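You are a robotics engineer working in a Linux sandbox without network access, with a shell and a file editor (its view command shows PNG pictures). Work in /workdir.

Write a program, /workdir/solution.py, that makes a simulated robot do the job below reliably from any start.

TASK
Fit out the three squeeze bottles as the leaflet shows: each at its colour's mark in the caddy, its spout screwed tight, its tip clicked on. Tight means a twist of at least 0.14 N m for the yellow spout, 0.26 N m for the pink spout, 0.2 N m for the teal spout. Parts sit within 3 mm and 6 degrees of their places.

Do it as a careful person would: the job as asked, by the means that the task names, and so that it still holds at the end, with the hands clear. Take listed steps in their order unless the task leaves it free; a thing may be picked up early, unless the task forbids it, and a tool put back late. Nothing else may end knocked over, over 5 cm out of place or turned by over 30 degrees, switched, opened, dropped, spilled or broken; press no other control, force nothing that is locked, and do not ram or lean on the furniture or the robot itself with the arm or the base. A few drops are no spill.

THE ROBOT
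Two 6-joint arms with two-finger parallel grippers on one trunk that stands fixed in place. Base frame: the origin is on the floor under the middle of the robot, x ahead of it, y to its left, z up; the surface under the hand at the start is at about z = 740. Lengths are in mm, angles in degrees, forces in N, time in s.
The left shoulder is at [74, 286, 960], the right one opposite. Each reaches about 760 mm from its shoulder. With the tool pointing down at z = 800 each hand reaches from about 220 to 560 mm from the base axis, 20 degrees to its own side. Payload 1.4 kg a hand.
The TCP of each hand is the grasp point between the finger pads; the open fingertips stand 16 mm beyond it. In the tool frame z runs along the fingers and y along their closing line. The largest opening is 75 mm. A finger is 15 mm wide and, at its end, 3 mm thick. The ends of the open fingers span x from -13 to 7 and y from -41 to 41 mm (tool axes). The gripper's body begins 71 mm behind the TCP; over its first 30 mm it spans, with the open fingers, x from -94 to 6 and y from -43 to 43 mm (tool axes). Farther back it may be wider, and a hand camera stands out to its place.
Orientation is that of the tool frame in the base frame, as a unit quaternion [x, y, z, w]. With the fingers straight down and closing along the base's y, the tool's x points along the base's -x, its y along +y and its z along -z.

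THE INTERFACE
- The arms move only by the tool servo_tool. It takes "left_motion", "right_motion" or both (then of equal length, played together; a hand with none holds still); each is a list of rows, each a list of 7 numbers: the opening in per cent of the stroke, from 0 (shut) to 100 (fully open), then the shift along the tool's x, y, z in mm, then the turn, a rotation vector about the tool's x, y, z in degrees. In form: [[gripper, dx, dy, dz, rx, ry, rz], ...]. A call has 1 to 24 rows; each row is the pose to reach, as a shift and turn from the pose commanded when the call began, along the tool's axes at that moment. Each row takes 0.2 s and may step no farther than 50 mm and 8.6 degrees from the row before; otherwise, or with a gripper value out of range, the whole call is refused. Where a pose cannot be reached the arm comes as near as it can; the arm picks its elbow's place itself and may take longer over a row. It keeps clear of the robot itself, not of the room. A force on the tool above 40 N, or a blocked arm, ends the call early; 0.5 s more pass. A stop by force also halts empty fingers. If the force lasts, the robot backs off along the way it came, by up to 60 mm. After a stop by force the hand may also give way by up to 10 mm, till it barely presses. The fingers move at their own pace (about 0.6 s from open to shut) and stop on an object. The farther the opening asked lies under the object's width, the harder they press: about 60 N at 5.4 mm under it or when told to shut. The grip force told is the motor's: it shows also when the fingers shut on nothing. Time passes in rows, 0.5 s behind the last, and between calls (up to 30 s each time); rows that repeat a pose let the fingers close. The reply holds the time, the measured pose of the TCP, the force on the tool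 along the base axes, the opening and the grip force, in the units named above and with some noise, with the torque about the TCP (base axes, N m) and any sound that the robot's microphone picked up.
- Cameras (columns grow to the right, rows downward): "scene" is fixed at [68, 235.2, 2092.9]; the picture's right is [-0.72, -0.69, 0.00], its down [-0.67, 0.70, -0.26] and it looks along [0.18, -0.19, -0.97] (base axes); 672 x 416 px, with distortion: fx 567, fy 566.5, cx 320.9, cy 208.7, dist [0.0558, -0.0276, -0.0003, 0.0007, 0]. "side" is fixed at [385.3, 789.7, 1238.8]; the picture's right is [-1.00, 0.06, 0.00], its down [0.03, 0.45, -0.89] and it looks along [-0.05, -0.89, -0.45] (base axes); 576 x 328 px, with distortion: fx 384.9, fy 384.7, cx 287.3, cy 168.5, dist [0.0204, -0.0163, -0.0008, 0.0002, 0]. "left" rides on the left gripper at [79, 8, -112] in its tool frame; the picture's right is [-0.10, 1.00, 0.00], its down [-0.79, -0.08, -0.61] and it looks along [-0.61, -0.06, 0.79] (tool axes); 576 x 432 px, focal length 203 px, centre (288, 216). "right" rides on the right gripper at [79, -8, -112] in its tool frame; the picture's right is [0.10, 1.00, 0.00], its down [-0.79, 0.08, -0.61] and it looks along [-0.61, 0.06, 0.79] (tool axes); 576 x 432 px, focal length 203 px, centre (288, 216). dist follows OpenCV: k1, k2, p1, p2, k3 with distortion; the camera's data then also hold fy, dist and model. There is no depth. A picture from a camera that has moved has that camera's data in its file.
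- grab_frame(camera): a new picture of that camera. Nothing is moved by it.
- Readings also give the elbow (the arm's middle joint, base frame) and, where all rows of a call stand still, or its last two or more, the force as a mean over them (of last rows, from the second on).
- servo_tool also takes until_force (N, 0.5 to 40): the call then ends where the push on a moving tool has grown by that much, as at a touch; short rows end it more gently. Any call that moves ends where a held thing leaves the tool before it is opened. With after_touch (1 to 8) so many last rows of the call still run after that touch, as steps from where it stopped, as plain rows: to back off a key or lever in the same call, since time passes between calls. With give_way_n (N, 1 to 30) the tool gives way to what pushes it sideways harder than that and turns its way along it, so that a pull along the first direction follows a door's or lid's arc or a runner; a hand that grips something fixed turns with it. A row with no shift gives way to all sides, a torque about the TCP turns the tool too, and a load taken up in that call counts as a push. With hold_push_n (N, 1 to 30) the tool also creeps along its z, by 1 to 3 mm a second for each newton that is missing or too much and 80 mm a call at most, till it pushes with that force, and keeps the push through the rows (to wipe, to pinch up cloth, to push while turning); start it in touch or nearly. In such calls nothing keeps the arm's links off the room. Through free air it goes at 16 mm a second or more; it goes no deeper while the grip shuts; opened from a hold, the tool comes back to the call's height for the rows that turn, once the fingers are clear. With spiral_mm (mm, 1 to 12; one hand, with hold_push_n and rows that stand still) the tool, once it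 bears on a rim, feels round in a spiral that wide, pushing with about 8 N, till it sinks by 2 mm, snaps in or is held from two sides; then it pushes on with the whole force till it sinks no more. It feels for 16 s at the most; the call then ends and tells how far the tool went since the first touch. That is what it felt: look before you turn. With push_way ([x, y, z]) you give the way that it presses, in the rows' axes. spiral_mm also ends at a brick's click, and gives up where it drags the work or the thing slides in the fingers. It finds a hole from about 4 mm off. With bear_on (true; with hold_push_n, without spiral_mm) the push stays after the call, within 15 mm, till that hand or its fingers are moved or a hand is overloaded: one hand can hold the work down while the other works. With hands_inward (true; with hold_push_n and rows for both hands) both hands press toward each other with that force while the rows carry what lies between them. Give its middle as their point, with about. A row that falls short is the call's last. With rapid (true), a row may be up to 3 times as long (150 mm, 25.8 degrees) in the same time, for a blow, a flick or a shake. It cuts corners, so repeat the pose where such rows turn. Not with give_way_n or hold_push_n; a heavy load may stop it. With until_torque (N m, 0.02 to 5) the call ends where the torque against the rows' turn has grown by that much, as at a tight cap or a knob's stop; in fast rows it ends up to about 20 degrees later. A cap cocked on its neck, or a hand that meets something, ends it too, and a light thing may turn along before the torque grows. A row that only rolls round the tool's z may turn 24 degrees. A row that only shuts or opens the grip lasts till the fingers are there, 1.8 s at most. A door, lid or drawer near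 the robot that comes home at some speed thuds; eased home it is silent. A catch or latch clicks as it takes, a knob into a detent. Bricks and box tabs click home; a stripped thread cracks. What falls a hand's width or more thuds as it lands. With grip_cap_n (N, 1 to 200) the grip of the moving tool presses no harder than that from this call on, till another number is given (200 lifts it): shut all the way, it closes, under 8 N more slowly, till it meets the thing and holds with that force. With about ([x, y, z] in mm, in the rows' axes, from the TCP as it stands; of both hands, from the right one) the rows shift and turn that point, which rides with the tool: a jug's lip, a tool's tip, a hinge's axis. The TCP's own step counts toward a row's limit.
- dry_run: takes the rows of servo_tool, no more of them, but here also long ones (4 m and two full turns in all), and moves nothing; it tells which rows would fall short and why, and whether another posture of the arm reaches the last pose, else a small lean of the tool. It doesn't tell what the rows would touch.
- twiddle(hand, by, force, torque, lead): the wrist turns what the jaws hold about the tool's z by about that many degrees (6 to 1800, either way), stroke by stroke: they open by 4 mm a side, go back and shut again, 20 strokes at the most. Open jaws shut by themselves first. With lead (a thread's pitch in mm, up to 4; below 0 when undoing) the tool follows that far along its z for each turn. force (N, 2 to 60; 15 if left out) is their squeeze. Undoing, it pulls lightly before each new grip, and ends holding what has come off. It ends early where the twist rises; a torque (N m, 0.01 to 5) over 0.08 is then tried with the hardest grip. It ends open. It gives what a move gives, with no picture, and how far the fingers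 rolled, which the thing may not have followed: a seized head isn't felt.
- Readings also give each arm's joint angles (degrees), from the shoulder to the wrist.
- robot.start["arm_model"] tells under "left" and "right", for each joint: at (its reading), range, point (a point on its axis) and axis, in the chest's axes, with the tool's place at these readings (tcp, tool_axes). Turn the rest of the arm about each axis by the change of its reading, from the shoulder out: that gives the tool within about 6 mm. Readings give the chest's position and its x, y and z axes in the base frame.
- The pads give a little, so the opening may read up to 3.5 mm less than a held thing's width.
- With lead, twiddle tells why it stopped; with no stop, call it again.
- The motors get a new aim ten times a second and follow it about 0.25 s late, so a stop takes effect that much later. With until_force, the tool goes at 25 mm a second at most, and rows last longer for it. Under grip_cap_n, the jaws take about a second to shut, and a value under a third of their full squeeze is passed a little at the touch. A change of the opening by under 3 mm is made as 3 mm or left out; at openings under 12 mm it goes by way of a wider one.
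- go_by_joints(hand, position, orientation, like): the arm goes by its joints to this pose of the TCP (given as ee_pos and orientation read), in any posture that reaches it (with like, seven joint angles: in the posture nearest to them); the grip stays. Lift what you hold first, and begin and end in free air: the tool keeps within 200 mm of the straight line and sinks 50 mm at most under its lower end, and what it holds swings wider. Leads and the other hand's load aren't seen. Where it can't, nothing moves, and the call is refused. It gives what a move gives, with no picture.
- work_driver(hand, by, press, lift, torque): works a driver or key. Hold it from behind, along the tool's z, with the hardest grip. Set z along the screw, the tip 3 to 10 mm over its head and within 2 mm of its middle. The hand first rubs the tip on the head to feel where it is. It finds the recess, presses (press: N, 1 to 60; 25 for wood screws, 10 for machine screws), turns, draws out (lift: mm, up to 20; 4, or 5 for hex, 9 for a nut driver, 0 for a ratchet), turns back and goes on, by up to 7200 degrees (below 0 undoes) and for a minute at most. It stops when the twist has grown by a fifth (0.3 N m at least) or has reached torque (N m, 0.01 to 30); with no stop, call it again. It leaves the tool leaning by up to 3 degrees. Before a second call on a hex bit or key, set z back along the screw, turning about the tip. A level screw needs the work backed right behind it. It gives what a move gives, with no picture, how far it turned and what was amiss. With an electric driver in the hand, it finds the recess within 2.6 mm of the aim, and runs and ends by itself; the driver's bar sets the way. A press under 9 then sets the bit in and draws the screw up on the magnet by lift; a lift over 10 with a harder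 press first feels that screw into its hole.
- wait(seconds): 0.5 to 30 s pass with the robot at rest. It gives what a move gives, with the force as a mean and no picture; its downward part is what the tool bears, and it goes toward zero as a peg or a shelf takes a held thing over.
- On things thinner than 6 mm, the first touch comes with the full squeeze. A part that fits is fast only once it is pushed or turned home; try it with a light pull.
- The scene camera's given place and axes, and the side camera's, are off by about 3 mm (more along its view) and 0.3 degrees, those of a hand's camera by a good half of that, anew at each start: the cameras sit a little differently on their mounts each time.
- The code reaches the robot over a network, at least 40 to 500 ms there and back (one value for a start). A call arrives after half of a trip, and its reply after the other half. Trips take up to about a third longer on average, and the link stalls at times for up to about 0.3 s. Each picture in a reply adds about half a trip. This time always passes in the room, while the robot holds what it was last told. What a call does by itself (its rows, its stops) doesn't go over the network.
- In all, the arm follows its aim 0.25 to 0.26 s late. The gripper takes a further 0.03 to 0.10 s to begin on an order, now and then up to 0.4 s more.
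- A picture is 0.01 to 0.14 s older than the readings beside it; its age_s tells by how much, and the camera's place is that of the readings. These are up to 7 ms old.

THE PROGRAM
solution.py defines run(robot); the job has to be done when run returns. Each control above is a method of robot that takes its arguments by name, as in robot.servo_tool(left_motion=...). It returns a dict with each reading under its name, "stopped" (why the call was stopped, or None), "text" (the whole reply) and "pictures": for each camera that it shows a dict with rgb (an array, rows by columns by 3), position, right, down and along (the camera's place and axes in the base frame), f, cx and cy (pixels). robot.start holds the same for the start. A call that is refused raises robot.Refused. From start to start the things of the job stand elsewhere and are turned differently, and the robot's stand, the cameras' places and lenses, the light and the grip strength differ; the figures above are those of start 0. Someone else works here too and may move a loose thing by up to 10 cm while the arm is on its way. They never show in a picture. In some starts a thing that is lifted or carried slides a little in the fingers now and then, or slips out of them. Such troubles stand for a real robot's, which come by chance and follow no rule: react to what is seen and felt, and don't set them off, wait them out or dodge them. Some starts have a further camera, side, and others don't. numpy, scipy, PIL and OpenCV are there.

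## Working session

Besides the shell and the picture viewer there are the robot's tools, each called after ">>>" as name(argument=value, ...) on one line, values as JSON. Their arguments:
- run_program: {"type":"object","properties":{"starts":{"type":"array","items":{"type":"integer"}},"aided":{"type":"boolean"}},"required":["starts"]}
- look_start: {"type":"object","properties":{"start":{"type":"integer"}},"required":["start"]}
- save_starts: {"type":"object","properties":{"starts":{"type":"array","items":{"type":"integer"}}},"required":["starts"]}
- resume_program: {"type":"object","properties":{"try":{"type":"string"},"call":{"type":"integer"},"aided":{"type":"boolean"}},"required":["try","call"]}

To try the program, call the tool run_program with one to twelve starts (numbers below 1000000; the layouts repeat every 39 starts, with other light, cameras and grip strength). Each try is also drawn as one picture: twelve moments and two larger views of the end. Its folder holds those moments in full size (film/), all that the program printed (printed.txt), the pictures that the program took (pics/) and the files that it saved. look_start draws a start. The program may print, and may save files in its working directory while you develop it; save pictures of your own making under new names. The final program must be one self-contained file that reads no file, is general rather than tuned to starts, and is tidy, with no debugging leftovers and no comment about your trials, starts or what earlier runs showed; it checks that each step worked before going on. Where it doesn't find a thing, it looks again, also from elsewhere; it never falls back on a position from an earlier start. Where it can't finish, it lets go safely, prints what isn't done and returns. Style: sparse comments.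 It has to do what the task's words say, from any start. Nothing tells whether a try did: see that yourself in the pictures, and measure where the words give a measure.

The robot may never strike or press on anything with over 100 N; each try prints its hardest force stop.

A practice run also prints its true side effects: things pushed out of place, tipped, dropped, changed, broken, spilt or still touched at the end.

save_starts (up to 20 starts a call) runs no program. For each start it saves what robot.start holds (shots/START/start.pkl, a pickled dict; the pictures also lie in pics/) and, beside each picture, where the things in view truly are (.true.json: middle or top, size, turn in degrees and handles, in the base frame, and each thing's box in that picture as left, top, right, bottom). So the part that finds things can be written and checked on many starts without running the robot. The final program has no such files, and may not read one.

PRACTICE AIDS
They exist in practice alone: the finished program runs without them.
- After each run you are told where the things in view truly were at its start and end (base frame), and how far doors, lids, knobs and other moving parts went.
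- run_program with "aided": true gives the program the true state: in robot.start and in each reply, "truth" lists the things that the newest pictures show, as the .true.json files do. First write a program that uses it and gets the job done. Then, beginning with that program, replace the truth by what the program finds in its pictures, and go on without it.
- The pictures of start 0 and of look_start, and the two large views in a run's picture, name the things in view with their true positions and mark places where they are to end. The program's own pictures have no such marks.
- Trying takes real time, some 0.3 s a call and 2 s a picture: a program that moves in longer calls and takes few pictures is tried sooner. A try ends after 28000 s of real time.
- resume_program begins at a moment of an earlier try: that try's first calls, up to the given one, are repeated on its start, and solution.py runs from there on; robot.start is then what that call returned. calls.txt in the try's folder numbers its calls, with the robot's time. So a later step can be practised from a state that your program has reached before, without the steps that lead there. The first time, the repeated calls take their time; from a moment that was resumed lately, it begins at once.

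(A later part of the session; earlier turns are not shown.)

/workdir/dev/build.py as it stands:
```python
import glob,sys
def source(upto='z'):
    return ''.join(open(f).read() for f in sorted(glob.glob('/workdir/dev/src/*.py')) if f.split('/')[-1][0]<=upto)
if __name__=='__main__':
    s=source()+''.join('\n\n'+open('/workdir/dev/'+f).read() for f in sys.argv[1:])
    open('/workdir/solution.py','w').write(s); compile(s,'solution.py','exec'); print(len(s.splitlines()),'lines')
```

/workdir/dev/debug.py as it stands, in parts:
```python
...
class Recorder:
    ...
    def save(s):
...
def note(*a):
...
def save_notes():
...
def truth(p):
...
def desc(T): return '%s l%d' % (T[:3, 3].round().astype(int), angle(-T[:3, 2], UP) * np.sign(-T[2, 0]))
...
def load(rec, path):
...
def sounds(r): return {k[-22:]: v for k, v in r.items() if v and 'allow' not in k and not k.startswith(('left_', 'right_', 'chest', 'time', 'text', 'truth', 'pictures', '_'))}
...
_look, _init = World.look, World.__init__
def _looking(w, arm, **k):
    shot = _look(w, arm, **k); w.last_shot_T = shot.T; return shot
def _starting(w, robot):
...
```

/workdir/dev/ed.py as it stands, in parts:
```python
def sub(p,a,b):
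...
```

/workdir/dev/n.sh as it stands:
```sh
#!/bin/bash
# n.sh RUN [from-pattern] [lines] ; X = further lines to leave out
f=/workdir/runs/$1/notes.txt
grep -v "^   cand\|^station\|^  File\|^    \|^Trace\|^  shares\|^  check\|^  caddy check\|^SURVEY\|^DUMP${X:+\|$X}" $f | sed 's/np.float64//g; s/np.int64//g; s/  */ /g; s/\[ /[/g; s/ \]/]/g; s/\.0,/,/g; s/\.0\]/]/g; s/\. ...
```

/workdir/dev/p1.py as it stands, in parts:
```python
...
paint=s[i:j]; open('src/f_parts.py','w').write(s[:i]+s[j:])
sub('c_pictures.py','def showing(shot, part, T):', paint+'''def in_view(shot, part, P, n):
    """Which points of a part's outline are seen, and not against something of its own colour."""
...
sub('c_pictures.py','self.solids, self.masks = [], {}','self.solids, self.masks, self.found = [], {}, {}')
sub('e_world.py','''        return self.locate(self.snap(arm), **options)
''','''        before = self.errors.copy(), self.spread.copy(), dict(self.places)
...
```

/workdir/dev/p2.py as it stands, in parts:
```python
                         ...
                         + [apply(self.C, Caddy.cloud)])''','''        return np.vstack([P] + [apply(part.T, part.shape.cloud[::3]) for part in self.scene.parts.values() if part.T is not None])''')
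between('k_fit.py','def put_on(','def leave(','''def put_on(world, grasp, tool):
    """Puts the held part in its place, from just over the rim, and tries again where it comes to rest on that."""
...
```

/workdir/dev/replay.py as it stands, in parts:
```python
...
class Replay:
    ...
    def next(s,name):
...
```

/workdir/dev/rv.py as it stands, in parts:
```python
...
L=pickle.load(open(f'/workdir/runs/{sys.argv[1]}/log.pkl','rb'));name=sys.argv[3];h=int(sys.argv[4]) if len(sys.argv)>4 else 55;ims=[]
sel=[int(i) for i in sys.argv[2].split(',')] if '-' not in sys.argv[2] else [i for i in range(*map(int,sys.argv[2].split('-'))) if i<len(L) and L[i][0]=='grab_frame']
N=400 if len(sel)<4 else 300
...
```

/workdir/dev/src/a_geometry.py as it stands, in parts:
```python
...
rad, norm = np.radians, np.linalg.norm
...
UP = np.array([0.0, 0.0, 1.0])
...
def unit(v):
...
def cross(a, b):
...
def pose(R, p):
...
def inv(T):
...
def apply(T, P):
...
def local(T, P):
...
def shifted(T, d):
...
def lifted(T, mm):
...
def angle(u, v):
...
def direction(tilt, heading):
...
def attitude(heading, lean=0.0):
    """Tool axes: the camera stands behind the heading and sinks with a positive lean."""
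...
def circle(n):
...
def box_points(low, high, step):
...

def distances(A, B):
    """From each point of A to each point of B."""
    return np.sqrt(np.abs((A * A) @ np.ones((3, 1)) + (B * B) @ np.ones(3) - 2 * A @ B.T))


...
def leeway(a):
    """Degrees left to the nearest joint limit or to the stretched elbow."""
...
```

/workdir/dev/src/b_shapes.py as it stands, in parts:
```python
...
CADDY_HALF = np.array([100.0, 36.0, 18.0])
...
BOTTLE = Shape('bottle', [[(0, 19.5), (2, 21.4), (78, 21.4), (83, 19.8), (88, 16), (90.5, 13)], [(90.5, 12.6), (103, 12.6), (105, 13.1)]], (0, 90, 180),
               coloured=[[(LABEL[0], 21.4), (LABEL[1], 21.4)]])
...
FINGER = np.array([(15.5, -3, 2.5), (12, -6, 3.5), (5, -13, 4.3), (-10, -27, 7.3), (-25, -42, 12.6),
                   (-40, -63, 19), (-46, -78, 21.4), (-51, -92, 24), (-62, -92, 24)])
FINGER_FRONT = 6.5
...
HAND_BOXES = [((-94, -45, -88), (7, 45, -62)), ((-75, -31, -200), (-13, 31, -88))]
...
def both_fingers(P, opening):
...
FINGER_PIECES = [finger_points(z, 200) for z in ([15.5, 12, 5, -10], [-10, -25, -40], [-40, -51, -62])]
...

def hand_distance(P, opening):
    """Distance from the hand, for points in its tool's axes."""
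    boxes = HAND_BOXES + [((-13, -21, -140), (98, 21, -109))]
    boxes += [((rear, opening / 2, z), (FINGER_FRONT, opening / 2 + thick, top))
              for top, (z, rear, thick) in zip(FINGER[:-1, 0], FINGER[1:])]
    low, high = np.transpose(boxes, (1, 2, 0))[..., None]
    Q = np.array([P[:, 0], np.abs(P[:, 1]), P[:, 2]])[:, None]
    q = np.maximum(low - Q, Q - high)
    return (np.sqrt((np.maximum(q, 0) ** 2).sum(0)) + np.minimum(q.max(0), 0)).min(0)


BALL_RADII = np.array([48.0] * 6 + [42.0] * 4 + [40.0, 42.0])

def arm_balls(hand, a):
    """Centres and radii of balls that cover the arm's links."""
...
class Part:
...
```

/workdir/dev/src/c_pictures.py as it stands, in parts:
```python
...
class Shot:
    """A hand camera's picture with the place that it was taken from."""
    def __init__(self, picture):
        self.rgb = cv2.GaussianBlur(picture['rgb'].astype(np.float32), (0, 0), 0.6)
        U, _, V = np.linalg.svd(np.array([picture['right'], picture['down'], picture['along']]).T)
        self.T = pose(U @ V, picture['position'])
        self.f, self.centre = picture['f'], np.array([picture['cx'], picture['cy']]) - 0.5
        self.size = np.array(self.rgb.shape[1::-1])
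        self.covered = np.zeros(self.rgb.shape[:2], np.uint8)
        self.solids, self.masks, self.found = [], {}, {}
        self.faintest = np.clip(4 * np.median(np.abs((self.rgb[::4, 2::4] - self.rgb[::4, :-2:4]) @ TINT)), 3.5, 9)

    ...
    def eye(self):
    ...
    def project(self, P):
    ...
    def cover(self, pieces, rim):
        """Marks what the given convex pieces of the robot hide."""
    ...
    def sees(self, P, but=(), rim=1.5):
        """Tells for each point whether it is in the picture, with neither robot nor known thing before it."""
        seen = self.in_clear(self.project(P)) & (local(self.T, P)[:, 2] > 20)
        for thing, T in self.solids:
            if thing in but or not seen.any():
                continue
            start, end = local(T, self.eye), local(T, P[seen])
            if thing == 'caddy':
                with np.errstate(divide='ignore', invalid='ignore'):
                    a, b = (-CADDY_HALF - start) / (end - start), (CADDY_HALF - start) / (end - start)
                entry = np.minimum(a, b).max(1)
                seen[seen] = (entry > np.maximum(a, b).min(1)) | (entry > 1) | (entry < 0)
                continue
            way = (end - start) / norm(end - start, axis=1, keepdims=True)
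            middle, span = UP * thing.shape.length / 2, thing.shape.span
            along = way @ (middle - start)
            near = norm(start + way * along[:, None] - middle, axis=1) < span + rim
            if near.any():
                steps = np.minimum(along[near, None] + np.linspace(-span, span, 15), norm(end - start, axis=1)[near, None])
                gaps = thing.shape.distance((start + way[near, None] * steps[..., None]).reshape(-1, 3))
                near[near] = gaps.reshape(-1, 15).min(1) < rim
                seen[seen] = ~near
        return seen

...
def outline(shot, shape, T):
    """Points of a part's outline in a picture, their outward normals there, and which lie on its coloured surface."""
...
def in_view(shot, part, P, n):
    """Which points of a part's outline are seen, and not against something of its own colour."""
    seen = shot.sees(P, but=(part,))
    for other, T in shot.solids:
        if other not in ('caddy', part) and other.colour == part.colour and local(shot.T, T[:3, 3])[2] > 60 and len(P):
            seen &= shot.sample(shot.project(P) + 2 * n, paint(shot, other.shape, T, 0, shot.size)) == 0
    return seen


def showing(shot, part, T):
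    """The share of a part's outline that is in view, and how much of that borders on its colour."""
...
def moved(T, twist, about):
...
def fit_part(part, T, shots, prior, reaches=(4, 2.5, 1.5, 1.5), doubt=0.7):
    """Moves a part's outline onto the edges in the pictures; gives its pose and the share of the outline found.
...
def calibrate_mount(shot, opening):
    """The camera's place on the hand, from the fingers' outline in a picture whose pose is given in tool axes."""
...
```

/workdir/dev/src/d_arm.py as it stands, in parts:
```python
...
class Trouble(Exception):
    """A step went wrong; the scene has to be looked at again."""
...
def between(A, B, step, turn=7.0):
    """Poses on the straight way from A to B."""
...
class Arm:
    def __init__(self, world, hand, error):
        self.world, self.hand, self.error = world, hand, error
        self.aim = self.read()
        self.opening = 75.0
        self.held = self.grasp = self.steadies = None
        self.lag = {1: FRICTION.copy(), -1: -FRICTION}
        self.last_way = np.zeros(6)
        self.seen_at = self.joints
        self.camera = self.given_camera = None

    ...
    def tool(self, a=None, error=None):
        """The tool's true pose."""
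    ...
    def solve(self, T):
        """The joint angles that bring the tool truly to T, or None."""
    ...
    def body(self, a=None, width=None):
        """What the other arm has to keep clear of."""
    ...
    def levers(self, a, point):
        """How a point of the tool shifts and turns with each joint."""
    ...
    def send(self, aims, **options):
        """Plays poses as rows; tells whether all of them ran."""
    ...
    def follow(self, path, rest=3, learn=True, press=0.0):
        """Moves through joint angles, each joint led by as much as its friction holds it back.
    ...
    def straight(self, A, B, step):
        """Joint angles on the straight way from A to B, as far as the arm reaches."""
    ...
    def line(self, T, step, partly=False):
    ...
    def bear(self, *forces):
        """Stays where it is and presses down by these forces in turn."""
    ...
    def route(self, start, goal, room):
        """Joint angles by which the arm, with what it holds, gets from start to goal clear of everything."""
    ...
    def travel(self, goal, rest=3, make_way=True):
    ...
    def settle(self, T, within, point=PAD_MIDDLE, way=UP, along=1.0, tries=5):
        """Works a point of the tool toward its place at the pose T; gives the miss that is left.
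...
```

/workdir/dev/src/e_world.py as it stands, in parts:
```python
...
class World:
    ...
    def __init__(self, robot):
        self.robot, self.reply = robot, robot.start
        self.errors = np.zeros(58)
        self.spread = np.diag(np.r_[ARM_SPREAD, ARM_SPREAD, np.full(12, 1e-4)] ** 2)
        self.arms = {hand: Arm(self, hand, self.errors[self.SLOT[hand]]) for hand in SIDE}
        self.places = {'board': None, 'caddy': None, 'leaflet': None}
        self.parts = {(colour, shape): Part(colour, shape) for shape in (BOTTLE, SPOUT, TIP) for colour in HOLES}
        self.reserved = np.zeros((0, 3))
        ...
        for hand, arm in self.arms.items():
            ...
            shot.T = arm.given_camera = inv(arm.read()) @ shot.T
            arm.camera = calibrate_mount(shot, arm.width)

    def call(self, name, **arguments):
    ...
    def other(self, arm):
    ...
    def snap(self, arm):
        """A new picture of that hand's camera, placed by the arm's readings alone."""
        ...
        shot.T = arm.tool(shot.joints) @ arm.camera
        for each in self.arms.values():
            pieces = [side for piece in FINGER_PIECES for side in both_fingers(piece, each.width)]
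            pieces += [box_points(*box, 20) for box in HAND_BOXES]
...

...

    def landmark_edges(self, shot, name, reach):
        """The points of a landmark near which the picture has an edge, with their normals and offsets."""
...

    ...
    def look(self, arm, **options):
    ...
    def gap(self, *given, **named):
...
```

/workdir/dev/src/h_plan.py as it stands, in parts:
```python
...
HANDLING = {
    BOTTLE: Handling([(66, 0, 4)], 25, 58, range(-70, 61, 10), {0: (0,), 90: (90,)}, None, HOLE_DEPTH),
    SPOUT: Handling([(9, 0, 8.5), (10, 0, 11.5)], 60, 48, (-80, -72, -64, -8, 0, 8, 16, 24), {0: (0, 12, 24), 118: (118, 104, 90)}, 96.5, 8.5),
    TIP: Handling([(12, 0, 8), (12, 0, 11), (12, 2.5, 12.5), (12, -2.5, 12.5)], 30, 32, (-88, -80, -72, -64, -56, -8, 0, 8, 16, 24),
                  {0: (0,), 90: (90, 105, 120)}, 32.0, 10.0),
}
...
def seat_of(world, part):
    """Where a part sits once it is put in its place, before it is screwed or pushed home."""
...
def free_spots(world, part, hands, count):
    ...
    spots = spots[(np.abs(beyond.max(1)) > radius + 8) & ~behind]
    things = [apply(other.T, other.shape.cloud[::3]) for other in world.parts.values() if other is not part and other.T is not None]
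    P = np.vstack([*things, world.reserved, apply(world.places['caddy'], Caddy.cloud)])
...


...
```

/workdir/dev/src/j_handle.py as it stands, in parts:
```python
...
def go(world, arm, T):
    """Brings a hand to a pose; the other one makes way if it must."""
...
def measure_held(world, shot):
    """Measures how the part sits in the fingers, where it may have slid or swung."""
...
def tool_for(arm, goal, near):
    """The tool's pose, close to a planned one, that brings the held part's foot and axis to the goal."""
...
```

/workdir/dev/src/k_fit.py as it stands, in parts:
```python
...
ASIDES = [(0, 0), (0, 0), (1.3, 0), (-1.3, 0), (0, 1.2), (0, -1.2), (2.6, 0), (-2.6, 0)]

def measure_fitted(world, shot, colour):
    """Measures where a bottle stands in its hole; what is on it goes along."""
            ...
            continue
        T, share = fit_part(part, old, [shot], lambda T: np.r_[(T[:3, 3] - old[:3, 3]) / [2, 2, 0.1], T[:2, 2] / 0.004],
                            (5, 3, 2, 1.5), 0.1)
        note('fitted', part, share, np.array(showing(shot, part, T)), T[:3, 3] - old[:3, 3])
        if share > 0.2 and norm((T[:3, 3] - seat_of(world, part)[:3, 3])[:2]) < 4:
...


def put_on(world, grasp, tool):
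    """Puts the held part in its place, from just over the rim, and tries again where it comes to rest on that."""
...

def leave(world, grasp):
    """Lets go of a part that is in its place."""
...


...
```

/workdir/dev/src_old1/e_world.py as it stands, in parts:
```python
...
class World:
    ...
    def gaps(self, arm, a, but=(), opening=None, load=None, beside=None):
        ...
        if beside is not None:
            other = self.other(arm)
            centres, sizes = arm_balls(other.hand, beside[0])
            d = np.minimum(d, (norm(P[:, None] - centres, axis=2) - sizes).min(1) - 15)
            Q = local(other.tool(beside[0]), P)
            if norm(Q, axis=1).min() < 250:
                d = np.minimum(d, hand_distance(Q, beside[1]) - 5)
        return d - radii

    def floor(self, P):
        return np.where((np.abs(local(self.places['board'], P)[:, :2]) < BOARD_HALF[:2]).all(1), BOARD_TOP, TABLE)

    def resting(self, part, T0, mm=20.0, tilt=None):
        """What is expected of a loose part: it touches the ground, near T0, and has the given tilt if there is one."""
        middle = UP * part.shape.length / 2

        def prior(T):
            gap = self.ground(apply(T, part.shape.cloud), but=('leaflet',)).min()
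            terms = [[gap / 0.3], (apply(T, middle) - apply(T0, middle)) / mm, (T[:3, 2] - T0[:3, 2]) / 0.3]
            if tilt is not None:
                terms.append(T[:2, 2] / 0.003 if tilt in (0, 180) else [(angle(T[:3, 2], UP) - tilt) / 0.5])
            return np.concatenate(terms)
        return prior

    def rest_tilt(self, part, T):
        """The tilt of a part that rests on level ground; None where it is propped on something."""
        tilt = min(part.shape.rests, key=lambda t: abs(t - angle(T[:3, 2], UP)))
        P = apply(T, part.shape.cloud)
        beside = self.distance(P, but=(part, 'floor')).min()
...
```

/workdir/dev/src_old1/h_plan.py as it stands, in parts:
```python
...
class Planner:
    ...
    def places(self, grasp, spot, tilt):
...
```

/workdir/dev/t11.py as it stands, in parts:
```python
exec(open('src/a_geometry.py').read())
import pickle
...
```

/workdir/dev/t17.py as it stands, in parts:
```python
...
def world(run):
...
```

```bash
cd /workdir/dev; cp -r src src_old2; cat > p3.py <<'EOF'
from ed import *
sub('a_geometry.py', '''def distances(A, B):''', '''def pierced(start, ends, low, high):
    """Which of the lines from start to the ends run into one of the boxes."""
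    with np.errstate(divide='ignore', invalid='ignore'):
        a, b = (low[:, None] - start) / (ends - start), (high[:, None] - start) / (ends - start)
    entry = np.minimum(a, b).max(2)
    return ((entry < np.maximum(a, b).min(2)) & (entry > 0) & (entry < 1)).any(0)


def distances(A, B):''')
between('b_shapes.py', 'def hand_distance', 'BALL_RADII', '''def hand_boxes(opening):
    """The low and the high corners of boxes that cover the hand's body, its camera and the finger of the +y side."""
    boxes = HAND_BOXES + [((-13, -21, -140), (98, 21, -109))]
    boxes += [((rear, opening / 2, z), (FINGER_FRONT, opening / 2 + thick, top))
              for top, (z, rear, thick) in zip(FINGER[:-1, 0], FINGER[1:])]
    return np.transpose(boxes, (1, 0, 2))


def hand_distance(P, opening):
    """Distance from the hand, for points in its tool's axes."""
    low, high = hand_boxes(opening).transpose(0, 2, 1)[..., None]
    Q = np.array([P[:, 0], np.abs(P[:, 1]), P[:, 2]])[:, None]
    q = np.maximum(low - Q, Q - high)
    return (np.sqrt((np.maximum(q, 0) ** 2).sum(0)) + np.minimum(q.max(0), 0)).min(0)


def hand_pieces(opening):
    """Convex pieces that make up a hand."""
    return [side for piece in FINGER_PIECES for side in both_fingers(piece, opening)] + [box_points(*b, 20) for b in HAND_BOXES]


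''')
between('c_pictures.py', "        for thing, T in self.solids:\n            if thing in but", "            way = (end - start)", '''        for name, T, low, high in self.boxes:
            seen &= name in but or ~pierced(local(T, self.eye), local(T, P), low, high)
        for thing, T in self.solids:
            if thing in but or not seen.any():
                continue
            start, end = local(T, self.eye), local(T, P[seen])
''')
sub('c_pictures.py', "self.solids, self.masks, self.found = [], {}, {}", "self.solids, self.boxes, self.masks, self.found = [], [], {}, {}")
sub('c_pictures.py', "other not in ('caddy', part) and", "other is not part and")
between('e_world.py', "        for each in self.arms.values():\n            pieces", "    def landmark_edges", '''        other = self.other(arm)
        shot.cover([apply(arm.tool(shot.joints), P) for P in hand_pieces(arm.width)], 2)
        shot.cover([c + r * box_points((-0.8,) * 3, (0.8,) * 3, 2) for c, r in zip(*arm_balls(other.hand, other.joints))], 2)
        if not other.held:
            pieces = hand_pieces(other.width) + [other.camera[:3, 3] + box_points((-85, -14, -28), (20, 14, 4), 30)]
            shot.cover([apply(other.tool(), P) for P in pieces], 4)
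        self.note_solids(shot)
        return shot

    def note_solids(self, shot):
        """Tells a picture what may stand in its line of sight."""
        shot.solids = [(part, part.T) for part in self.parts.values() if part.T is not None]
        shot.boxes, other = [], self.other(shot.arm)
        if self.places['caddy'] is not None:
            shot.boxes.append(('caddy', self.places['caddy'], -CADDY_HALF[None], CADDY_HALF[None]))
        if other.held:
            low, high = hand_boxes(other.width)
            shot.boxes += [('hand', other.tool() @ np.diag([1, side, 1, 1]), low - 1, high + 1) for side in (1, -1)]

    def foresee(self, arm, T):
        """A picture without content, as the open hand would take it at the pose T."""
        shot = copy.copy(arm.blank)
        shot.arm, shot.T = arm, T @ arm.camera
        self.note_solids(shot)
        return shot

''')
sub('e_world.py', "            arm.camera = calibrate_mount(shot, arm.width)\n", "            arm.camera, arm.blank = calibrate_mount(shot, arm.width), shot\n            shot.cover(hand_pieces(arm.width), 6)\n")
sub('d_arm.py', "self.camera = self.given_camera = None", "self.camera = self.given_camera = self.blank = None")
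between('k_fit.py', 'def put_on', 'def leave', '''def watch(world, holder):
    """Brings the free hand to where its camera sees the held part and the one under it from another side."""
    arm, part = world.other(holder), holder.held
    point, options = part.point(0), []
    own = unit(point - apply(holder.tool(), holder.camera[:3, 3]))
    for heading, slope, far, dip, skew in itertools.product(range(0, 360, 15), (15, 28, 42), (150, 190, 240), (0, 18), (0, 25, -25)):
        sight = direction(90 + slope, heading)
        R = attitude(heading + skew, 52 - slope + dip)
        T = pose(R, point - far * sight - R @ arm.camera[:3, 3])
        a = arm.solve(T)
        if leeway(a) > 4 and abs(sight @ own) < 0.8:
            options.append((far / 150 / norm(cross(sight, own)) + slope / 80 + abs(skew) / 250, a, T))
    bodies = [holder.body(holder.solve(lifted(holder.tool(), mm))) for mm in (0, -20)]
    found = []
    for cost, a, T in sorted(options, key=lambda o: o[0]):
        if len(found) == 40 or any(cost + 0.5 > other for other, _ in found):
            break
        if all(world.gap(arm, a, opening=75, beside=body) > 16 for body in bodies):
            shot = world.foresee(arm, T)
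            seen = min(in_view(shot, each, *outline(shot, each.shape, each.T)[:2]).mean() for each in (part, world.under(part)))
            if seen > 0.15:
                found.append((cost + 0.3 / seen, a))
    for cost, a in sorted(found, key=lambda f: f[0])[:6]:
        arm.opening = 75.0
        if arm.route(arm.joints, a, 7):
            arm.travel(a)
            note('watch', cost, len(options), len(found), desc(arm.tool()), angle(own, unit(point - apply(arm.tool(), arm.camera[:3, 3]))))
            return True
    return False


def measure_over(world, holder, watched):
    """Measures the held part against the one under it."""
    part = holder.held
    under, shots = world.under(part), [world.look(holder)]
    measure_held(world, shots[0])
    measure_fitted(world, shots[0], part.colour)
    if not watched:
        return
    shots.append(world.look(world.other(holder)))
    for shot in shots:
        T, share = fit_upright(under, shot, 3)
        note('  under', share, T[:3, 3] - under.T[:3, 3])
        shot.T = shifted(shot.T, under.T[:3, 3] - T[:3, 3])
        world.note_solids(shot)
    old = part.T
    T, share = fit_part(part, old, shots, lambda T: np.r_[(T[:3, 3] - old[:3, 3]) / 3, (T[:3, 2] - old[:3, 2]) / 0.06],
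                        (6, 4, 2.5, 1.5, 1.5), 0.05)
    note('  over', share, T[:3, 3] - old[:3, 3], angle(T[:3, 2], old[:3, 2]), [round(showing(s, part, T)[0], 2) for s in shots])
    if share > 0.25:
        holder.grasp, part.T = inv(holder.tool()) @ T, T
    world.last_shots = [s.T for s in shots]


def put_on(world, grasp, tool):
    """Puts the held part in its place, from just over the rim, and tries again where it comes to rest on that."""
    arm, part = grasp.arm, grasp.arm.held
    how = HANDLING[part.shape]
    go(world, arm, lifted(tool, how.entry + 12))
    watched = part.shape is not BOTTLE and watch(world, arm)
    for attempt, aside in enumerate(ASIDES):
        if dip_onto(world, arm, tool, watched, aside):
            return
    raise Trouble(f'the {part} does not go on')


def dip_onto(world, arm, tool, watched, aside):
    part = arm.held
    how = HANDLING[part.shape]
    for _ in range(4):
        measure_over(world, arm, watched)
        foot, seat = arm.grasp[:3, 3], shifted(seat_of(world, part), [*aside, 0])
        swing = arm.levers(arm.joints, foot)[:3, 1]
        over = shifted(tool_for(arm, seat, tool), UP * how.entry + swing * 6 / swing[2])
        off = norm(cross(apply(over, foot) - part.point(0), unit(swing)))
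        note('  off', off, part.tilt, part.T[2, 3] - seat[2, 3] - how.entry)
        if part.tilt > 2.5:
            arm.line(over, 5)
        miss = arm.settle(over, 0.4, foot, unit(swing), 0.15)
        if off < 1.5 and part.tilt < 3 and miss < 0.7:
            break
    above, tilt = part.T[2, 3] - seat[2, 3], part.tilt
    depth = above + 1 if part.shape is not BOTTLE else above - how.entry + 3
    dip = [arm.joints - np.eye(6)[1] * mm / swing[2] for mm in np.linspace(0, depth, 7)[1:]]
    if part.shape is BOTTLE:
        dip += arm.straight(arm.tool(dip[-1]), lifted(arm.tool(dip[-1]), 2 - how.entry), 4)
    arm.follow(dip, learn=False)
    left0 = part.T[2, 3] - seat[2, 3]
    if 1.5 < part.T[2, 3] - seat[2, 3] < how.entry - 1:
        arm.bear(2, 3, 0)
    left = part.T[2, 3] - seat[2, 3]
    world.snap(arm) and note('put', part, 'miss', miss, 'tilt', tilt, 'h', above, left0, left, (part.T[:3, 3] - seat[:3, 3])[:2], truth(part), truth(world.under(part)))
    if left < 0.45 * how.entry:
        return True
    arm.line(lifted(arm.tool(), how.entry + 8 - left), 4, partly=True)
    return False


''')
sub('k_fit.py', '''        T, share = fit_part(part, old, [shot], lambda T: np.r_[(T[:3, 3] - old[:3, 3]) / [2, 2, 0.1], T[:2, 2] / 0.004],
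                            (5, 3, 2, 1.5), 0.1)
''', '''        T, share = fit_upright(part, shot, 2)
''')
sub('k_fit.py', '''def measure_fitted''', '''def fit_upright(part, shot, mm):
    """Fits a part that stands upright at a known height, about so many millimetres from where it is taken to be."""
    return fit_part(part, part.T, [shot], lambda T: np.r_[(T[:3, 3] - part.T[:3, 3]) / [mm, mm, 0.1], T[:2, 2] / 0.004],
                    (2.5 * mm, 3, 2, 1.5), 0.1)


def measure_fitted''')
sub('./debug.py', "def _looking(w, arm, **k):\n    shot = _look(w, arm, **k); w.last_shot_T = shot.T; return shot", "def _looking(w, arm, **k):\n    shot = _look(w, arm, **k); w.last_shot_T = shot.T; return shot")
EOF
python p3.py
cat > e6.py <<'EOF'
def blanks(w, rec):
    for h, a in w.arms.items():
        if getattr(a, 'blank', None) is None:
            s = Shot(dict(rgb=np.zeros((432, 576, 3), np.uint8), right=[1, 0, 0], down=[0, 1, 0], along=[0, 0, 1], position=[0, 0, 0], f=203., cx=288, cy=216))
            s.T = a.camera; s.cover(hand_pieces(75), 6); a.blank = s
def job(rec):
    w = load(rec, PATH); blanks(w, rec)
    arm = next(a for a in w.arms.values() if a.held); part = arm.held; tool = arm.tool()
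    watched = watch(w, arm)
    for k in range(4):
        note('TRIAL', k)
        if dip_onto(w, arm, tool, watched, (0, 0)):
            arm.line(lifted(arm.tool(), 18), 4, partly=True)
    for aside in (2.5, 0), (0, -2.5):
        note('SPIRAL', aside)
        measure_over(w, arm, watched)
        seat = shifted(seat_of(w, part), [*aside, 0])
        arm.settle(lifted(tool_for(arm, seat, tool), 11), 0.6, arm.grasp[:3, 3])
        arm.send([arm.aim] * 3, hold_push_n=8, spiral_mm=6, push_way=(-arm.aim[2, :3]).tolist())
        note(w.reply['text'][:330].replace('\n', ' '), sounds(w.reply)); arm.aim = None
        w.snap(arm); note('put', part.T[:3, 3] - seat_of(w, part)[:3, 3], part.tilt, truth(part), truth(w.under(part)))
        arm.line(lifted(arm.tool(), 18), 4, partly=True)
def run(robot):
    rec = Recorder(robot)
    try: job(rec)
    except Exception: note(traceback.format_exc()[-700:])
    finally: rec.save(); save_notes()
PATH = '021_start16/c209'
EOF
python build.py debug.py e6.py; ls ../runs | tail -3
```

```text
2502 lines
021_start18
021_start2
021_start33
```

>>> resume_program(try="021_start16", call=209, aided=true)

```text
start 16: the program ran to its end; ended at 539 s after 109 calls; force stops 0; side effects: sq pink spout is still touched; picture: runs/022_start16/film.png
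truly, at the start (base frame, mm): bottle caddy middle [473.0, -15.0, 767.0], turned 132.0 degrees; yellow squeeze bottle middle [497.0, 147.0, 801.0], turned -174.0 degrees; pink squeeze bottle middle [521.0, 238.0, 801.0], turned -52.0 degrees; teal squeeze bottle middle [332.0, 201.0, 801.0], turned 18.0 degrees; yellow spout middle [485.0, -259.0, 765.0], turned 166.0 degrees; yellow tip middle [354.0, -62.0, 758.0], turned -92.0 degrees; pink spout middle [400.0, -201.0, 765.0], turned -111.0 degrees; pink tip middle [302.0, 60.0, 749.0], turned 151.0 degrees; teal spout middle [472.0, -157.0, 765.0], turned 62.0 degrees; teal tip middle [319.0, -43.0, 755.0], turned 56.0 degrees; bottle board middle [416.0, 6.0, 744.0], turned -92.0 degrees; bottle leaflet middle [725.0, 40.0, 873.0], turned -91.0 degrees
truly, at the end (base frame, mm): bottle caddy middle [431.0, -14.0, 767.0], turned 152.0 degrees; yellow squeeze bottle middle [485.0, -43.0, 809.0], turned 177.0 degrees; pink squeeze bottle middle [431.0, -15.0, 809.0], turned -71.0 degrees; teal squeeze bottle middle [376.0, 15.0, 809.0], turned 3.0 degrees; yellow spout middle [484.0, -262.0, 765.0], turned -104.0 degrees; yellow tip middle [354.0, -63.0, 758.0], turned -92.0 degrees; pink spout middle [425.0, -14.0, 896.0], turned 92.0 degrees; pink tip middle [302.0, 60.0, 749.0], turned 151.0 degrees; teal spout middle [470.0, -156.0, 765.0], turned 152.0 degrees; teal tip middle [320.0, -42.0, 755.0], turned 56.0 degrees; bottle board middle [416.0, 6.0, 744.0], turned -92.0 degrees; bottle leaflet middle [725.0, 40.0, 873.0], turned -91.0 degrees
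```

```bash
cd /workdir/dev; X='^held\|^fitted' W=420 ./n.sh 022_start16 watch 70
```

```text
watch 1.88 563 1 [390 -31 930] l54 95.28
TRIAL 0
 under 0.59 [0.3 -0.1 -0]
 under 0.45 [0.3 -0 -0]
 over 0.43 [0.5 1.4 3.6] 1.57 [(0.58), (0.73)]
 off 4.46 1.02 23.68
 under 0.31 [0.2 -0.1 -0]
 under 0.47 [0.4 -0.1 -0]
 over 0.44 [0.4 -0 -0.6] 7.74 [(0.56), (0.77)]
 off 2.38 6.50 6.03
 under 0.19 [-0.4 0.8 -0]
 under 0.52 [0.6 -0 -0]
 over 0.42 [1.1 -0.3 0.8] 4.99 [(0.57), (0.78)]
 off 1.81 2.92 6.01
 under 0.36 [0.2 0.3 -0]
 under 0.50 [0.4 0 -0]
 over 0.47 [0.4 0.2 -0.2] 8.34 [(0.58), (0.77)]
 off 0.60 1.54 1.92
put pspout miss 0.74 tilt 0.80 h 12.11 6.41 9.21 [-0.6 -0.7] true [429, -14, 884] y87 t5 true [429, -13, 810] y-79 t1
TRIAL 1
 under 0.44 [1.5 0.1 0]
 under 0.55 [0.8 -0.1 -0]
 over 0.50 [-0.8 0.2 1] 4.57 [(0.58), (0.77)]
 off 4.30 2.73 9.08
 under 0.45 [-0.1 0.5 -0]
 under 0.53 [0.7 -0.2 -0]
 over 0.50 [1.2 -0.2 0.6] 4.76 [(0.57), (0.78)]
 off 1.17 1.89 3.38
put pspout miss 0.38 tilt 0.71 h 12.90 7.89 7.89 [-2 -1.3] true [428, -14, 884] y88 t4 true [429, -13, 810] y-80 t1
TRIAL 2
 under 0.66 [0.4 0 -0]
 under 0.52 [0.9 -0.3 -0]
 over 0.41 [0.1 0.9 1.4] 10.91 [(0.57), (0.79)]
 off 4.35 1.51 11.24
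 under 0.54 [0.1 0.2 0]
 under 0.51 [0.9 -0.3 -0]
 over 0.58 [0.5 0.2 0.4] 0.58 [(0.58), (0.78)]
 off 0.34 4.49 9.05
 under 0.46 [0.7 0.1 -0]
 under 0.51 [1.1 -0.3 -0]
 over 0.18 [-0.2 -1.5 -1] 1.31 [(0.42), (0.74)]
 off 3.41 22.11 2.92
 under 0.59 [0 -0 0]
 under 0.50 [0.9 -0.4 -0]
 over 0.44 [0.7 0.5 -1.3] 10.07 [(0.56), (0.74)]
 off 0.89 17.04 6.53
put pspout miss 0.92 tilt 1.32 h 12.14 10.66 10.66 [-1.9 -2] true [429, -12, 884] y90 t6 true [429, -13, 810] y-80 t1
TRIAL 3
 under 0.48 [-0 0.1 -0]
 under 0.46 [0.9 -0.5 -0]
 over 0.46 [0.1 0 0.7] 1.62 [(0.56), (0.76)]
 off 0.30 2.31 6.47
put pspout miss 0.24 tilt 1.93 h 13.73 6.87 10.08 [-0 -0.2] true [429, -13, 884] y90 t5 true [429, -13, 810] y-80 t1
SPIRAL (2.5, 0)
 under 0.52 [0.4 0.3 -0]
 under 0.51 [0.9 -0.5 -0]
 over 0.41 [0.4 0.2 1.1] 2.75 [(0.54), (0.77)]
STOPPED stopped in row 3 (left hand): it sank and bears again, or is held from two sides; the commanded pose is now the measured one []
time_s: 506.3 left_ee_pos: [428.7, -23, 861] left_orientation: [-0.471, 0.715, -0.33, -0.397] left_wrist_force: [-0.1, 1.9, 1.6] left_mean force: [-1.31, 1.9, 8.07] left_ft_torque: [0.12, 0, 0.02] left_gripper_width: 30.4 left_gripper_force: 51.9 left_joint angles: [21.3, 53.9, 0, 84.1, 33.5, 28.2, 93.2] left_elbow: [277 {'stopped': 'stopped in row 3 (left hand): it sank and bears again, or is held from two sides; th
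put [-2.3 -9.2 2] 7.36 true [427, -20, 877] y90 t7 true [430, -17, 811] y-73 t5
SPIRAL (0, -2.5)
 under 0.32 [0.1 -0 -0]
 under 0.47 [0.5 -0.7 -0]
 over 0.53 [1.6 0.9 1.5] 8.92 [(0.55), (0.78)]
time_s: 536.1 left_ee_pos: [427.3, -19.4, 865.2] left_orientation: [-0.474, 0.669, -0.36, -0.444] left_wrist_force: [2.8, -0.8, 9.8] left_mean force: [-0.65, 1.38, 7.96] left_ft_torque: [0.12, -0.03, 0.03] left_gripper_width: 30.4 left_gripper_force: 51.7 left_joint angles: [20.4, 54.1, 0, 89.4, 23.6, 20.7, 100] left_elbow: {' since the first touch': [-5.9, 1.2, 0.9]}
put [-6.2 -5.8 6.3] 8.66 true [426, -14, 885] y92 t9 true [429, -14, 810] y-71 t3
```

```bash
cd /workdir/dev; cat rv.py; cat lv2.py; grep -c . ../runs/022_start16/calls.txt; grep -n "grab_frame" ../runs/022_start16/calls.txt | cut -c1-60 | tr '\n' ' ' | sed 's/grab_frame//g; s/camera//g; s/  */ /g' | cut -c1-1500
```

```text
"""Overlays: rv.py RUN call,call|a-b name [halfsize px]"""
from replay import *
L=pickle.load(open(f'/workdir/runs/{sys.argv[1]}/log.pkl','rb'));name=sys.argv[3];h=int(sys.argv[4]) if len(sys.argv)>4 else 55;ims=[]
sel=[int(i) for i in sys.argv[2].split(',')] if '-' not in sys.argv[2] else [i for i in range(*map(int,sys.argv[2].split('-'))) if i<len(L) and L[i][0]=='grab_frame']
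N=400 if len(sel)<4 else 300
for i in sel:
    while L[i][0]!='grab_frame': i+=1
    c=L[i][1]['camera'];p=L[i][2]['pictures'][c];raw=cv2.imdecode(p['rgb'],1);s=Shot(dict(p,rgb=raw));st=L[i][2]['_state'];s.T=st['shot']
    T=st['parts'].get(name,L[i-1][2]['_state']['parts'].get(name));u,v=s.project(apply(T,UP*8)) if T is not None else (288,185);k=N/(2*h)
    im=cv2.resize(cv2.getRectSubPix(raw,(2*h,2*h),(float(u),float(v))),(N,N),interpolation=cv2.INTER_CUBIC)[...,::-1].copy()
    for n,T in st['parts'].items():
        if local(s.T,T[:3,3])[2]>60:
            for q in (s.project(outline(s,globals()[n.split()[1].upper()],T)[0])-[u,v])*k+N/2-.5: cv2.circle(im,tuple(q.round().astype(int)),1,(0,255,0) if n==name else (255,0,0),-1)
    cv2.putText(im,f'{i}{c[0]}',(3,14),0,.5,(0,255,0));ims.append(im)
n=min(len(ims),4)
while len(ims)%n: ims.append(0*ims[0])
cv2.imwrite('/workdir/v1.png',np.vstack([np.hstack(ims[i:i+n]) for i in range(0,len(ims),n)]))
"""Calls with a part's truth: lv2.py RUN a b name [name2]"""
from replay import *
run,a,b=sys.argv[1],int(sys.argv[2]),int(sys.argv[3]);names=sys.argv[4:]
L=Replay(run).L;aim={h:rd(L[0][2],h) for h in SIDE};last=L[0][2]
f=lambda v:' '.join('%.1f'%x for x in v)
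for i,(n,k,r) in enumerate(L):
    if isinstance(r,str): continue
    if n=='go_by_joints': aim[k['hand']]=pose(Rotation.from_quat(k['orientation']).as_matrix(),k['position'])
    h=k.get('hand') or k.get('camera') or [x[:-7] for x in k if x.endswith('_motion')][:1];h=h[0] if isinstance(h,list) and h else h
    if n=='servo_tool': aim[h]=aim[h]@row(k[h+'_motion'][-1])
    if a<=i<=b:
        T={t['name']:t for t in r.get('truth',[])};tr=' '.join('%s y%d t%d'%(np.array(T[x]['centre'],int),T[x]['yaw'],T[x]['tilt']) if x in T else '-' for x in names)
        if n=='grab_frame' or not h: print(i,'pic',h and h[0],tr)
        else:
            c,m,m0=ik(h,aim[h]),ik(h,rd(r,h)),ik(h,rd(last,h))
            print(i,n[:2],h[0],len(k.get(h+'_motion',[])),'p',f(r[h+'_ee_pos']),'mv',f(np.degrees(m-m0)),'lag',c is not None and f(np.degrees(c-m)),'w',r[h+'_gripper_width'],tr,r['stopped'] or '',sounds(r) or '')
    if 'left_ee_pos' in r: last=r
318
1:1 0.2 s 2:2 0.3 s 5:5 6.0 s 7:7 9.6 s 9:9 11.9 s 11:11 15.2 s 13:13 19.1 s 16:16 27.3 s 18:18 30.8 s 20:20 33.1 s 22:22 36.2 s 24:24 40.2 s 26:26 70.5 s 28:28 72.5 s 34:34 81.7 s 42:42 93.1 s 45:45 102.6 s 47:47 104.2 s 49:49 106.8 s 58:58 119.2 s 61:61 127.1 s 67:67 133.7 s 74:74 143.4 s 77:77 147.7 s 80:80 155.1 s 82:82 156.9 s 84:84 159.6 s 91:91 169.8 s 93:93 174.2 s 99:99 181.4 s 108:108 194.1 s 111:111 198.4 s 113:113 203.2 s 115:115 205.8 s 125:125 219.8 s 127:127 224.7 s 133:133 231.4 s 136:136 236.4 s 139:139 240.7 s 142:142 253.2 s 143:143 253.4 s 144:144 253.5 s 147:147 260.2 s 149:149 263.7 s 151:151 266.0 s 153:153 269.4 s 155:155 273.3 s 158:158 281.5 s 160:160 285.1 s 162:162 287.4 s 164:164 290.7 s 166:166 294.7 s 169:169 309.2 s 171:171 311.6 s 179:179 321.8 s 182:182 329.5 s 189:189 340.3 s 194:194 360.1 s 196:196 362.6 s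 206:206 375.8 s 209:209 385.0 s 212:212 392.1 s 213:213 392.6 s 219:219 399.6 s 220:220 400.1 s 223:223 403.0 s 224:224 403.4 s 231:231 411.2 s 232:232 411.5 s 240:240 421.7 s 242:242 423.4 s 243:243 423.8 s 246:246 426.8 s 247:247 427.2 s 253:253 434.8 s 255:255 436.7 s 256:256 437.2 s 262:262 443.8 s 263:263 444.2 s 270:270 451.7 s 271:271 452.1 s 277:277 459.1 s 278:278 459.5 s 286:286 469.9 s 288:288 471.6 s 289:289 472.1 s 295:295 479.8 s 297:297 481.5 s 298:298 481.9 s 305:305 506.4 s 308:308 509.5 s 309:309 510.0 s 316:316 536.1 s 
```

```bash
cd /workdir/dev; python rv.py 022_start16 79,80,86,53,54,96 "pink spout" 62; python lv2.py 022_start16 79 88 "pink spout" "pink squeeze bottle"
```

```text
79 pic l [430 -13 890] y90 t6 [430 -13 809] y-80 t0
80 pic r [430 -13 890] y90 t6 [430 -13 809] y-80 t0
81 se l 3 p 432.3 -13.0 873.6 mv -0.0 0.0 0.1 -0.2 0.5 0.1 lag -0.1 -1.5 -0.2 0.3 1.5 -0.6 w 30.4 [431 -13 888] y90 t6 [430 -13 809] y-80 t0  
82 se l 3 p 432.1 -12.8 873.7 mv 0.0 0.0 -0.0 -0.0 -0.0 -0.5 lag -0.1 -1.5 -0.2 0.2 0.6 -1.2 w 30.4 [430 -12 888] y90 t6 [430 -13 809] y-80 t0  
83 se l 3 p 431.8 -13.3 874.3 mv -0.0 -0.0 0.1 -0.2 -0.2 0.1 lag -0.1 -1.4 -0.3 0.4 -0.6 -0.6 w 30.4 [430 -12 889] y90 t6 [430 -13 809] y-80 t0  
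84 se l 9 p 430.1 -13.3 868.1 mv 0.1 1.4 -0.2 0.0 -1.3 -0.3 lag -0.1 0.7 0.0 0.2 1.9 -0.3 w 30.4 [429 -13 884] y90 t5 [429 -13 810] y-80 t1  
85 se l 5 p 430.6 -13.0 869.3 mv 0.1 -0.3 0.3 -0.4 0.0 0.3 lag -0.2 -1.1 -0.5 0.7 0.6 -0.9 w 30.4 [429 -13 884] y90 t5 [429 -13 810] y-80 t1  
86 pic l [429 -13 884] y90 t5 [429 -13 810] y-80 t1
87 se l 5 p 431.8 -13.1 880.4 mv 0.0 -1.4 -0.2 0.8 -0.0 -0.1 lag -0.2 -2.5 -0.9 1.2 0.6 -0.4 w 30.4 [429 -13 895] y90 t5 [430 -13 809] y-80 t0  
88 pic l [429 -13 895] y90 t5 [430 -13 809] y-80 t0
```

View /workdir/v1.png

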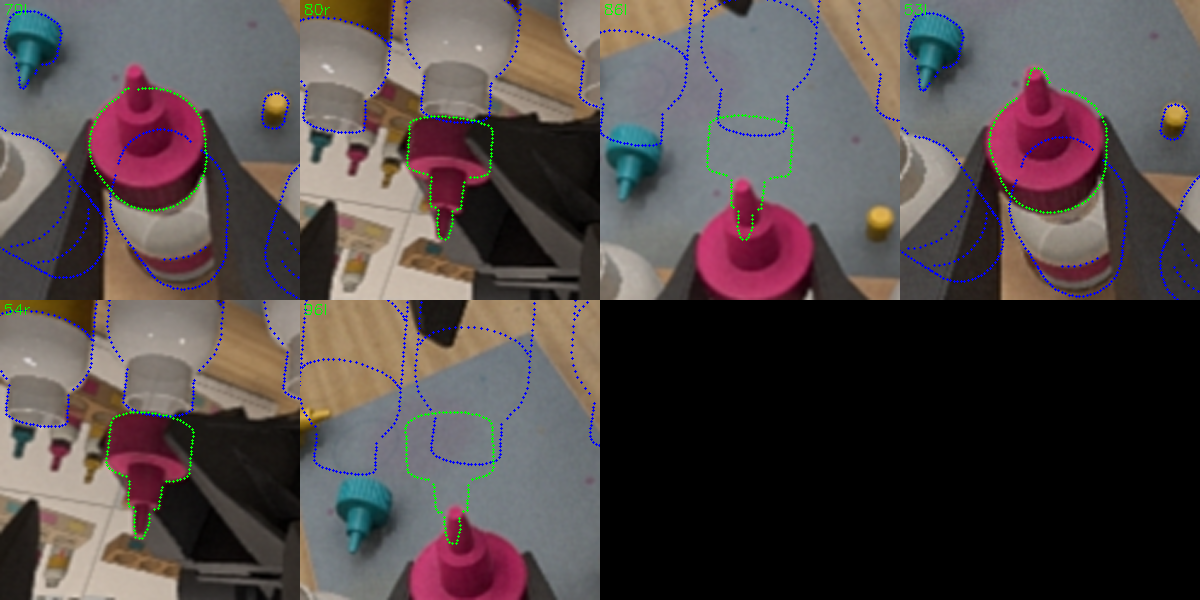

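```bash
cd /workdir/dev; cat replay.py | head -40; grep -n "TRIAL 3" -A9 ../runs/022_start16/notes.txt | cut -c1-200
```

```text
import build,pickle,sys,time;exec(build.source());exec(open('/workdir/dev/debug.py').read())
class Done(BaseException): pass
class Replay:
    class Refused(Exception): pass
    def __init__(s,run):
        s.L=pickle.load(open(f'/workdir/runs/{run}/log.pkl','rb'));s.i=0;s.truth={};s.start=s.next('start')
    def next(s,name):
        if s.i>=len(s.L): raise Done
        n,k,r=s.L[s.i];s.i+=1
        if n!=name: print('diverged at',s.i,n,name);raise Done
        if isinstance(r,str): raise s.Refused(r)
        r=dict(r)
        for t in r.get('truth',[]): s.truth[t['name']]=t
        if 'pictures' in r: r['pictures']={c:dict(p,rgb=cv2.imdecode(p['rgb'],1)) for c,p in r['pictures'].items()}
        return r
    def __getattr__(s,name): return lambda **k:s.next(name)
def rd(r,h): return pose(Rotation.from_quat(r[h+'_orientation']).as_matrix(),r[h+'_ee_pos'])
def row(x): return pose(rot(rad(x[4:7])),x[1:4])
70:TRIAL 3
71-  shares 0.51 0.65
72-held pink spout 0.65 [0.5 0.9] [-0.2  0.6  0.3] [ 0.1  3.2 -0.1]
73-  under 0.48 [-0.   0.1 -0. ]
74-  under 0.46 [ 0.9 -0.5 -0. ]
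75-  over 0.46 [0.1 0.  0.7] 1.62 [np.float64(0.56), np.float64(0.76)]
76-  off 0.30 2.31 6.47
77-put pink spout miss 0.24 tilt 1.93 h 13.73 6.87 10.08 [-0.  -0.2] true [429.0, -13.0, 884.0] y90 t5 true [429.0, -13.0, 810.0] y-80 t1
78-SPIRAL (2.5, 0)
79-  shares 0.53 0.68
```

```bash
cd /workdir/dev; cat > sv.py <<'EOF'
"""helpers to rebuild shots from a log"""
from replay import *
def rebuild(L,i,name):
    c=L[i][1]['camera'];p=L[i][2]['pictures'][c];s=Shot(dict(p,rgb=cv2.imdecode(p['rgb'],1)));st=L[i][2]['_state'];s.T=st['shot']
    parts={n:Part(n.split()[0],globals()[n.split()[1].upper()]) for n in st['parts']}
    for n,q in parts.items(): q.T=st['parts'][n]
    s.solids=[(q,q.T) for q in parts.values()]; o='left' if c=='right' else 'right'
    s.cover([apply(st['tools'][c],P) for P in hand_pieces(L[i][2].get(c+'_gripper_width') or width(L,i,c))],2)
    low,high=hand_boxes(width(L,i,o)); s.boxes=[('hand',st['tools'][o]@np.diag([1,sd,1,1]),low-1,high+1) for sd in (1,-1)]
    s.boxes.append(('caddy',st['places']['caddy'],-CADDY_HALF[None],CADDY_HALF[None]))
    return s,parts,st
def width(L,i,h):
    while isinstance(L[i][2],str) or h+'_gripper_width' not in L[i][2]: i-=1
    return L[i][2][h+'_gripper_width']
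def tile(s,items,centre,h=40,N=400):
    u,v=s.project(centre);k=N/(2*h)
    im=cv2.resize(cv2.getRectSubPix(s.rgb,(2*h,2*h),(float(u),float(v))),(N,N),interpolation=cv2.INTER_CUBIC)[...,::-1].clip(0,255).astype(np.uint8).copy()
    for part,T in items:
        P,n,col=outline(s,part.shape,T);seen=in_view(s,part,P,n)
        for q,ok in zip((s.project(P)-[u,v])*k+N/2-.5,seen): cv2.circle(im,tuple(q.round().astype(int)),1,(0,255,0) if ok else (255,0,0),-1)
    return im
EOF
cat > t33.py <<'EOF'
from sv import *
L=pickle.load(open('/workdir/runs/022_start16/log.pkl','rb'));ims=[]
a,pa,sa=rebuild(L,79,0);b,pb,sb=rebuild(L,80,0);n='pink spout';part=pb[n];a.solids=b.solids
tool=sb['tools']['left']
for T in pa[n].T,pb[n].T: print(T[:3,3],T[:3,2],(inv(tool)@T)[:3,2:].T)
print(a.eye-part.T[:3,3],b.eye-part.T[:3,3],tool[:3,:3])
T0=part.T
for s in a,b: ims.append(tile(s,[(part,T0),(pb['pink bottle'],pb['pink bottle'].T)],part.point(5)))
best=[]
for sw in itertools.product((-8,0,8),(-8,0,8)):
    T=moved(T0,rad([0,0,0,*sw,0]),part.point(9))
    T,share=fit_part(part,T,[a,b],lambda X:np.r_[(X[:3,3]-T0[:3,3])/3,(X[:3,2]-T0[:3,2])/.2],(6,4,2.5,1.5,1.5),.5)
    print(sw,share,T[:3,3],np.degrees(T[:2,2]),np.degrees((inv(tool)@T)[:3,2]));best.append((share,T))
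T=max(best,key=lambda x:x[0])[1]
for s in a,b: ims.append(tile(s,[(part,T)],part.point(5)))
cv2.imwrite('/workdir/v1.png',np.vstack([np.hstack(ims[:2]),np.hstack(ims[2:])]))
EOF
python t33.py
```

```text
[434.06 -13.81 867.78] [0.02 0.06 1.  ] [[ 0.82 -0.05 -0.56]
 [-6.26  0.08 10.64]]
[434.2  -13.81 868.47] [0.03 0.03 1.  ] [[ 0.84 -0.06 -0.54]
 [-5.7  -0.09 10.25]]
[  5.67  62.45 133.75] [-163.25  -95.39   56.01] [[-0.2  -0.95 -0.25]
 [-0.47  0.32 -0.82]
 [ 0.86 -0.05 -0.51]]
(-8, -8) 0.5339389723328914 [434.35 -12.97 869.66] [-2.84 -2.97] [ 51.01  -0.95 -26.07]
(-8, 0) 0.4570613691227614 [434.84 -13.11 869.46] [-2.1  -2.73] [ 50.79  -1.57 -26.47]
(-8, 8) 0.4472657316731882 [434.43 -13.48 868.8 ] [ 0.77 -0.71] [ 49.33  -3.63 -28.91]
(0, -8) 0.48356876700939966 [434.41 -12.81 869.64] [-2.87 -3.16] [ 51.1   -0.98 -25.9 ]
(0, 0) 0.46533083064751724 [434.33 -12.91 869.57] [-1.84 -2.98] [ 50.85  -1.9  -26.33]
(0, 8) 0.4764045257274736 [434.34 -13.51 868.73] [ 1.08 -0.59] [ 49.21  -3.89 -29.09]
(8, -8) 0.42794281722391964 [434.44 -12.87 869.67] [-3.04 -3.24] [ 51.16  -0.85 -25.78]
(8, 0) 0.5155341150687621 [434.45 -13.   869.73] [-3.03 -2.92] [ 51.02  -0.75 -26.06]
(8, 8) 0.4839985967387999 [434.28 -13.45 868.71] [ 1.1  -0.73] [ 49.27  -3.96 -28.98]
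```

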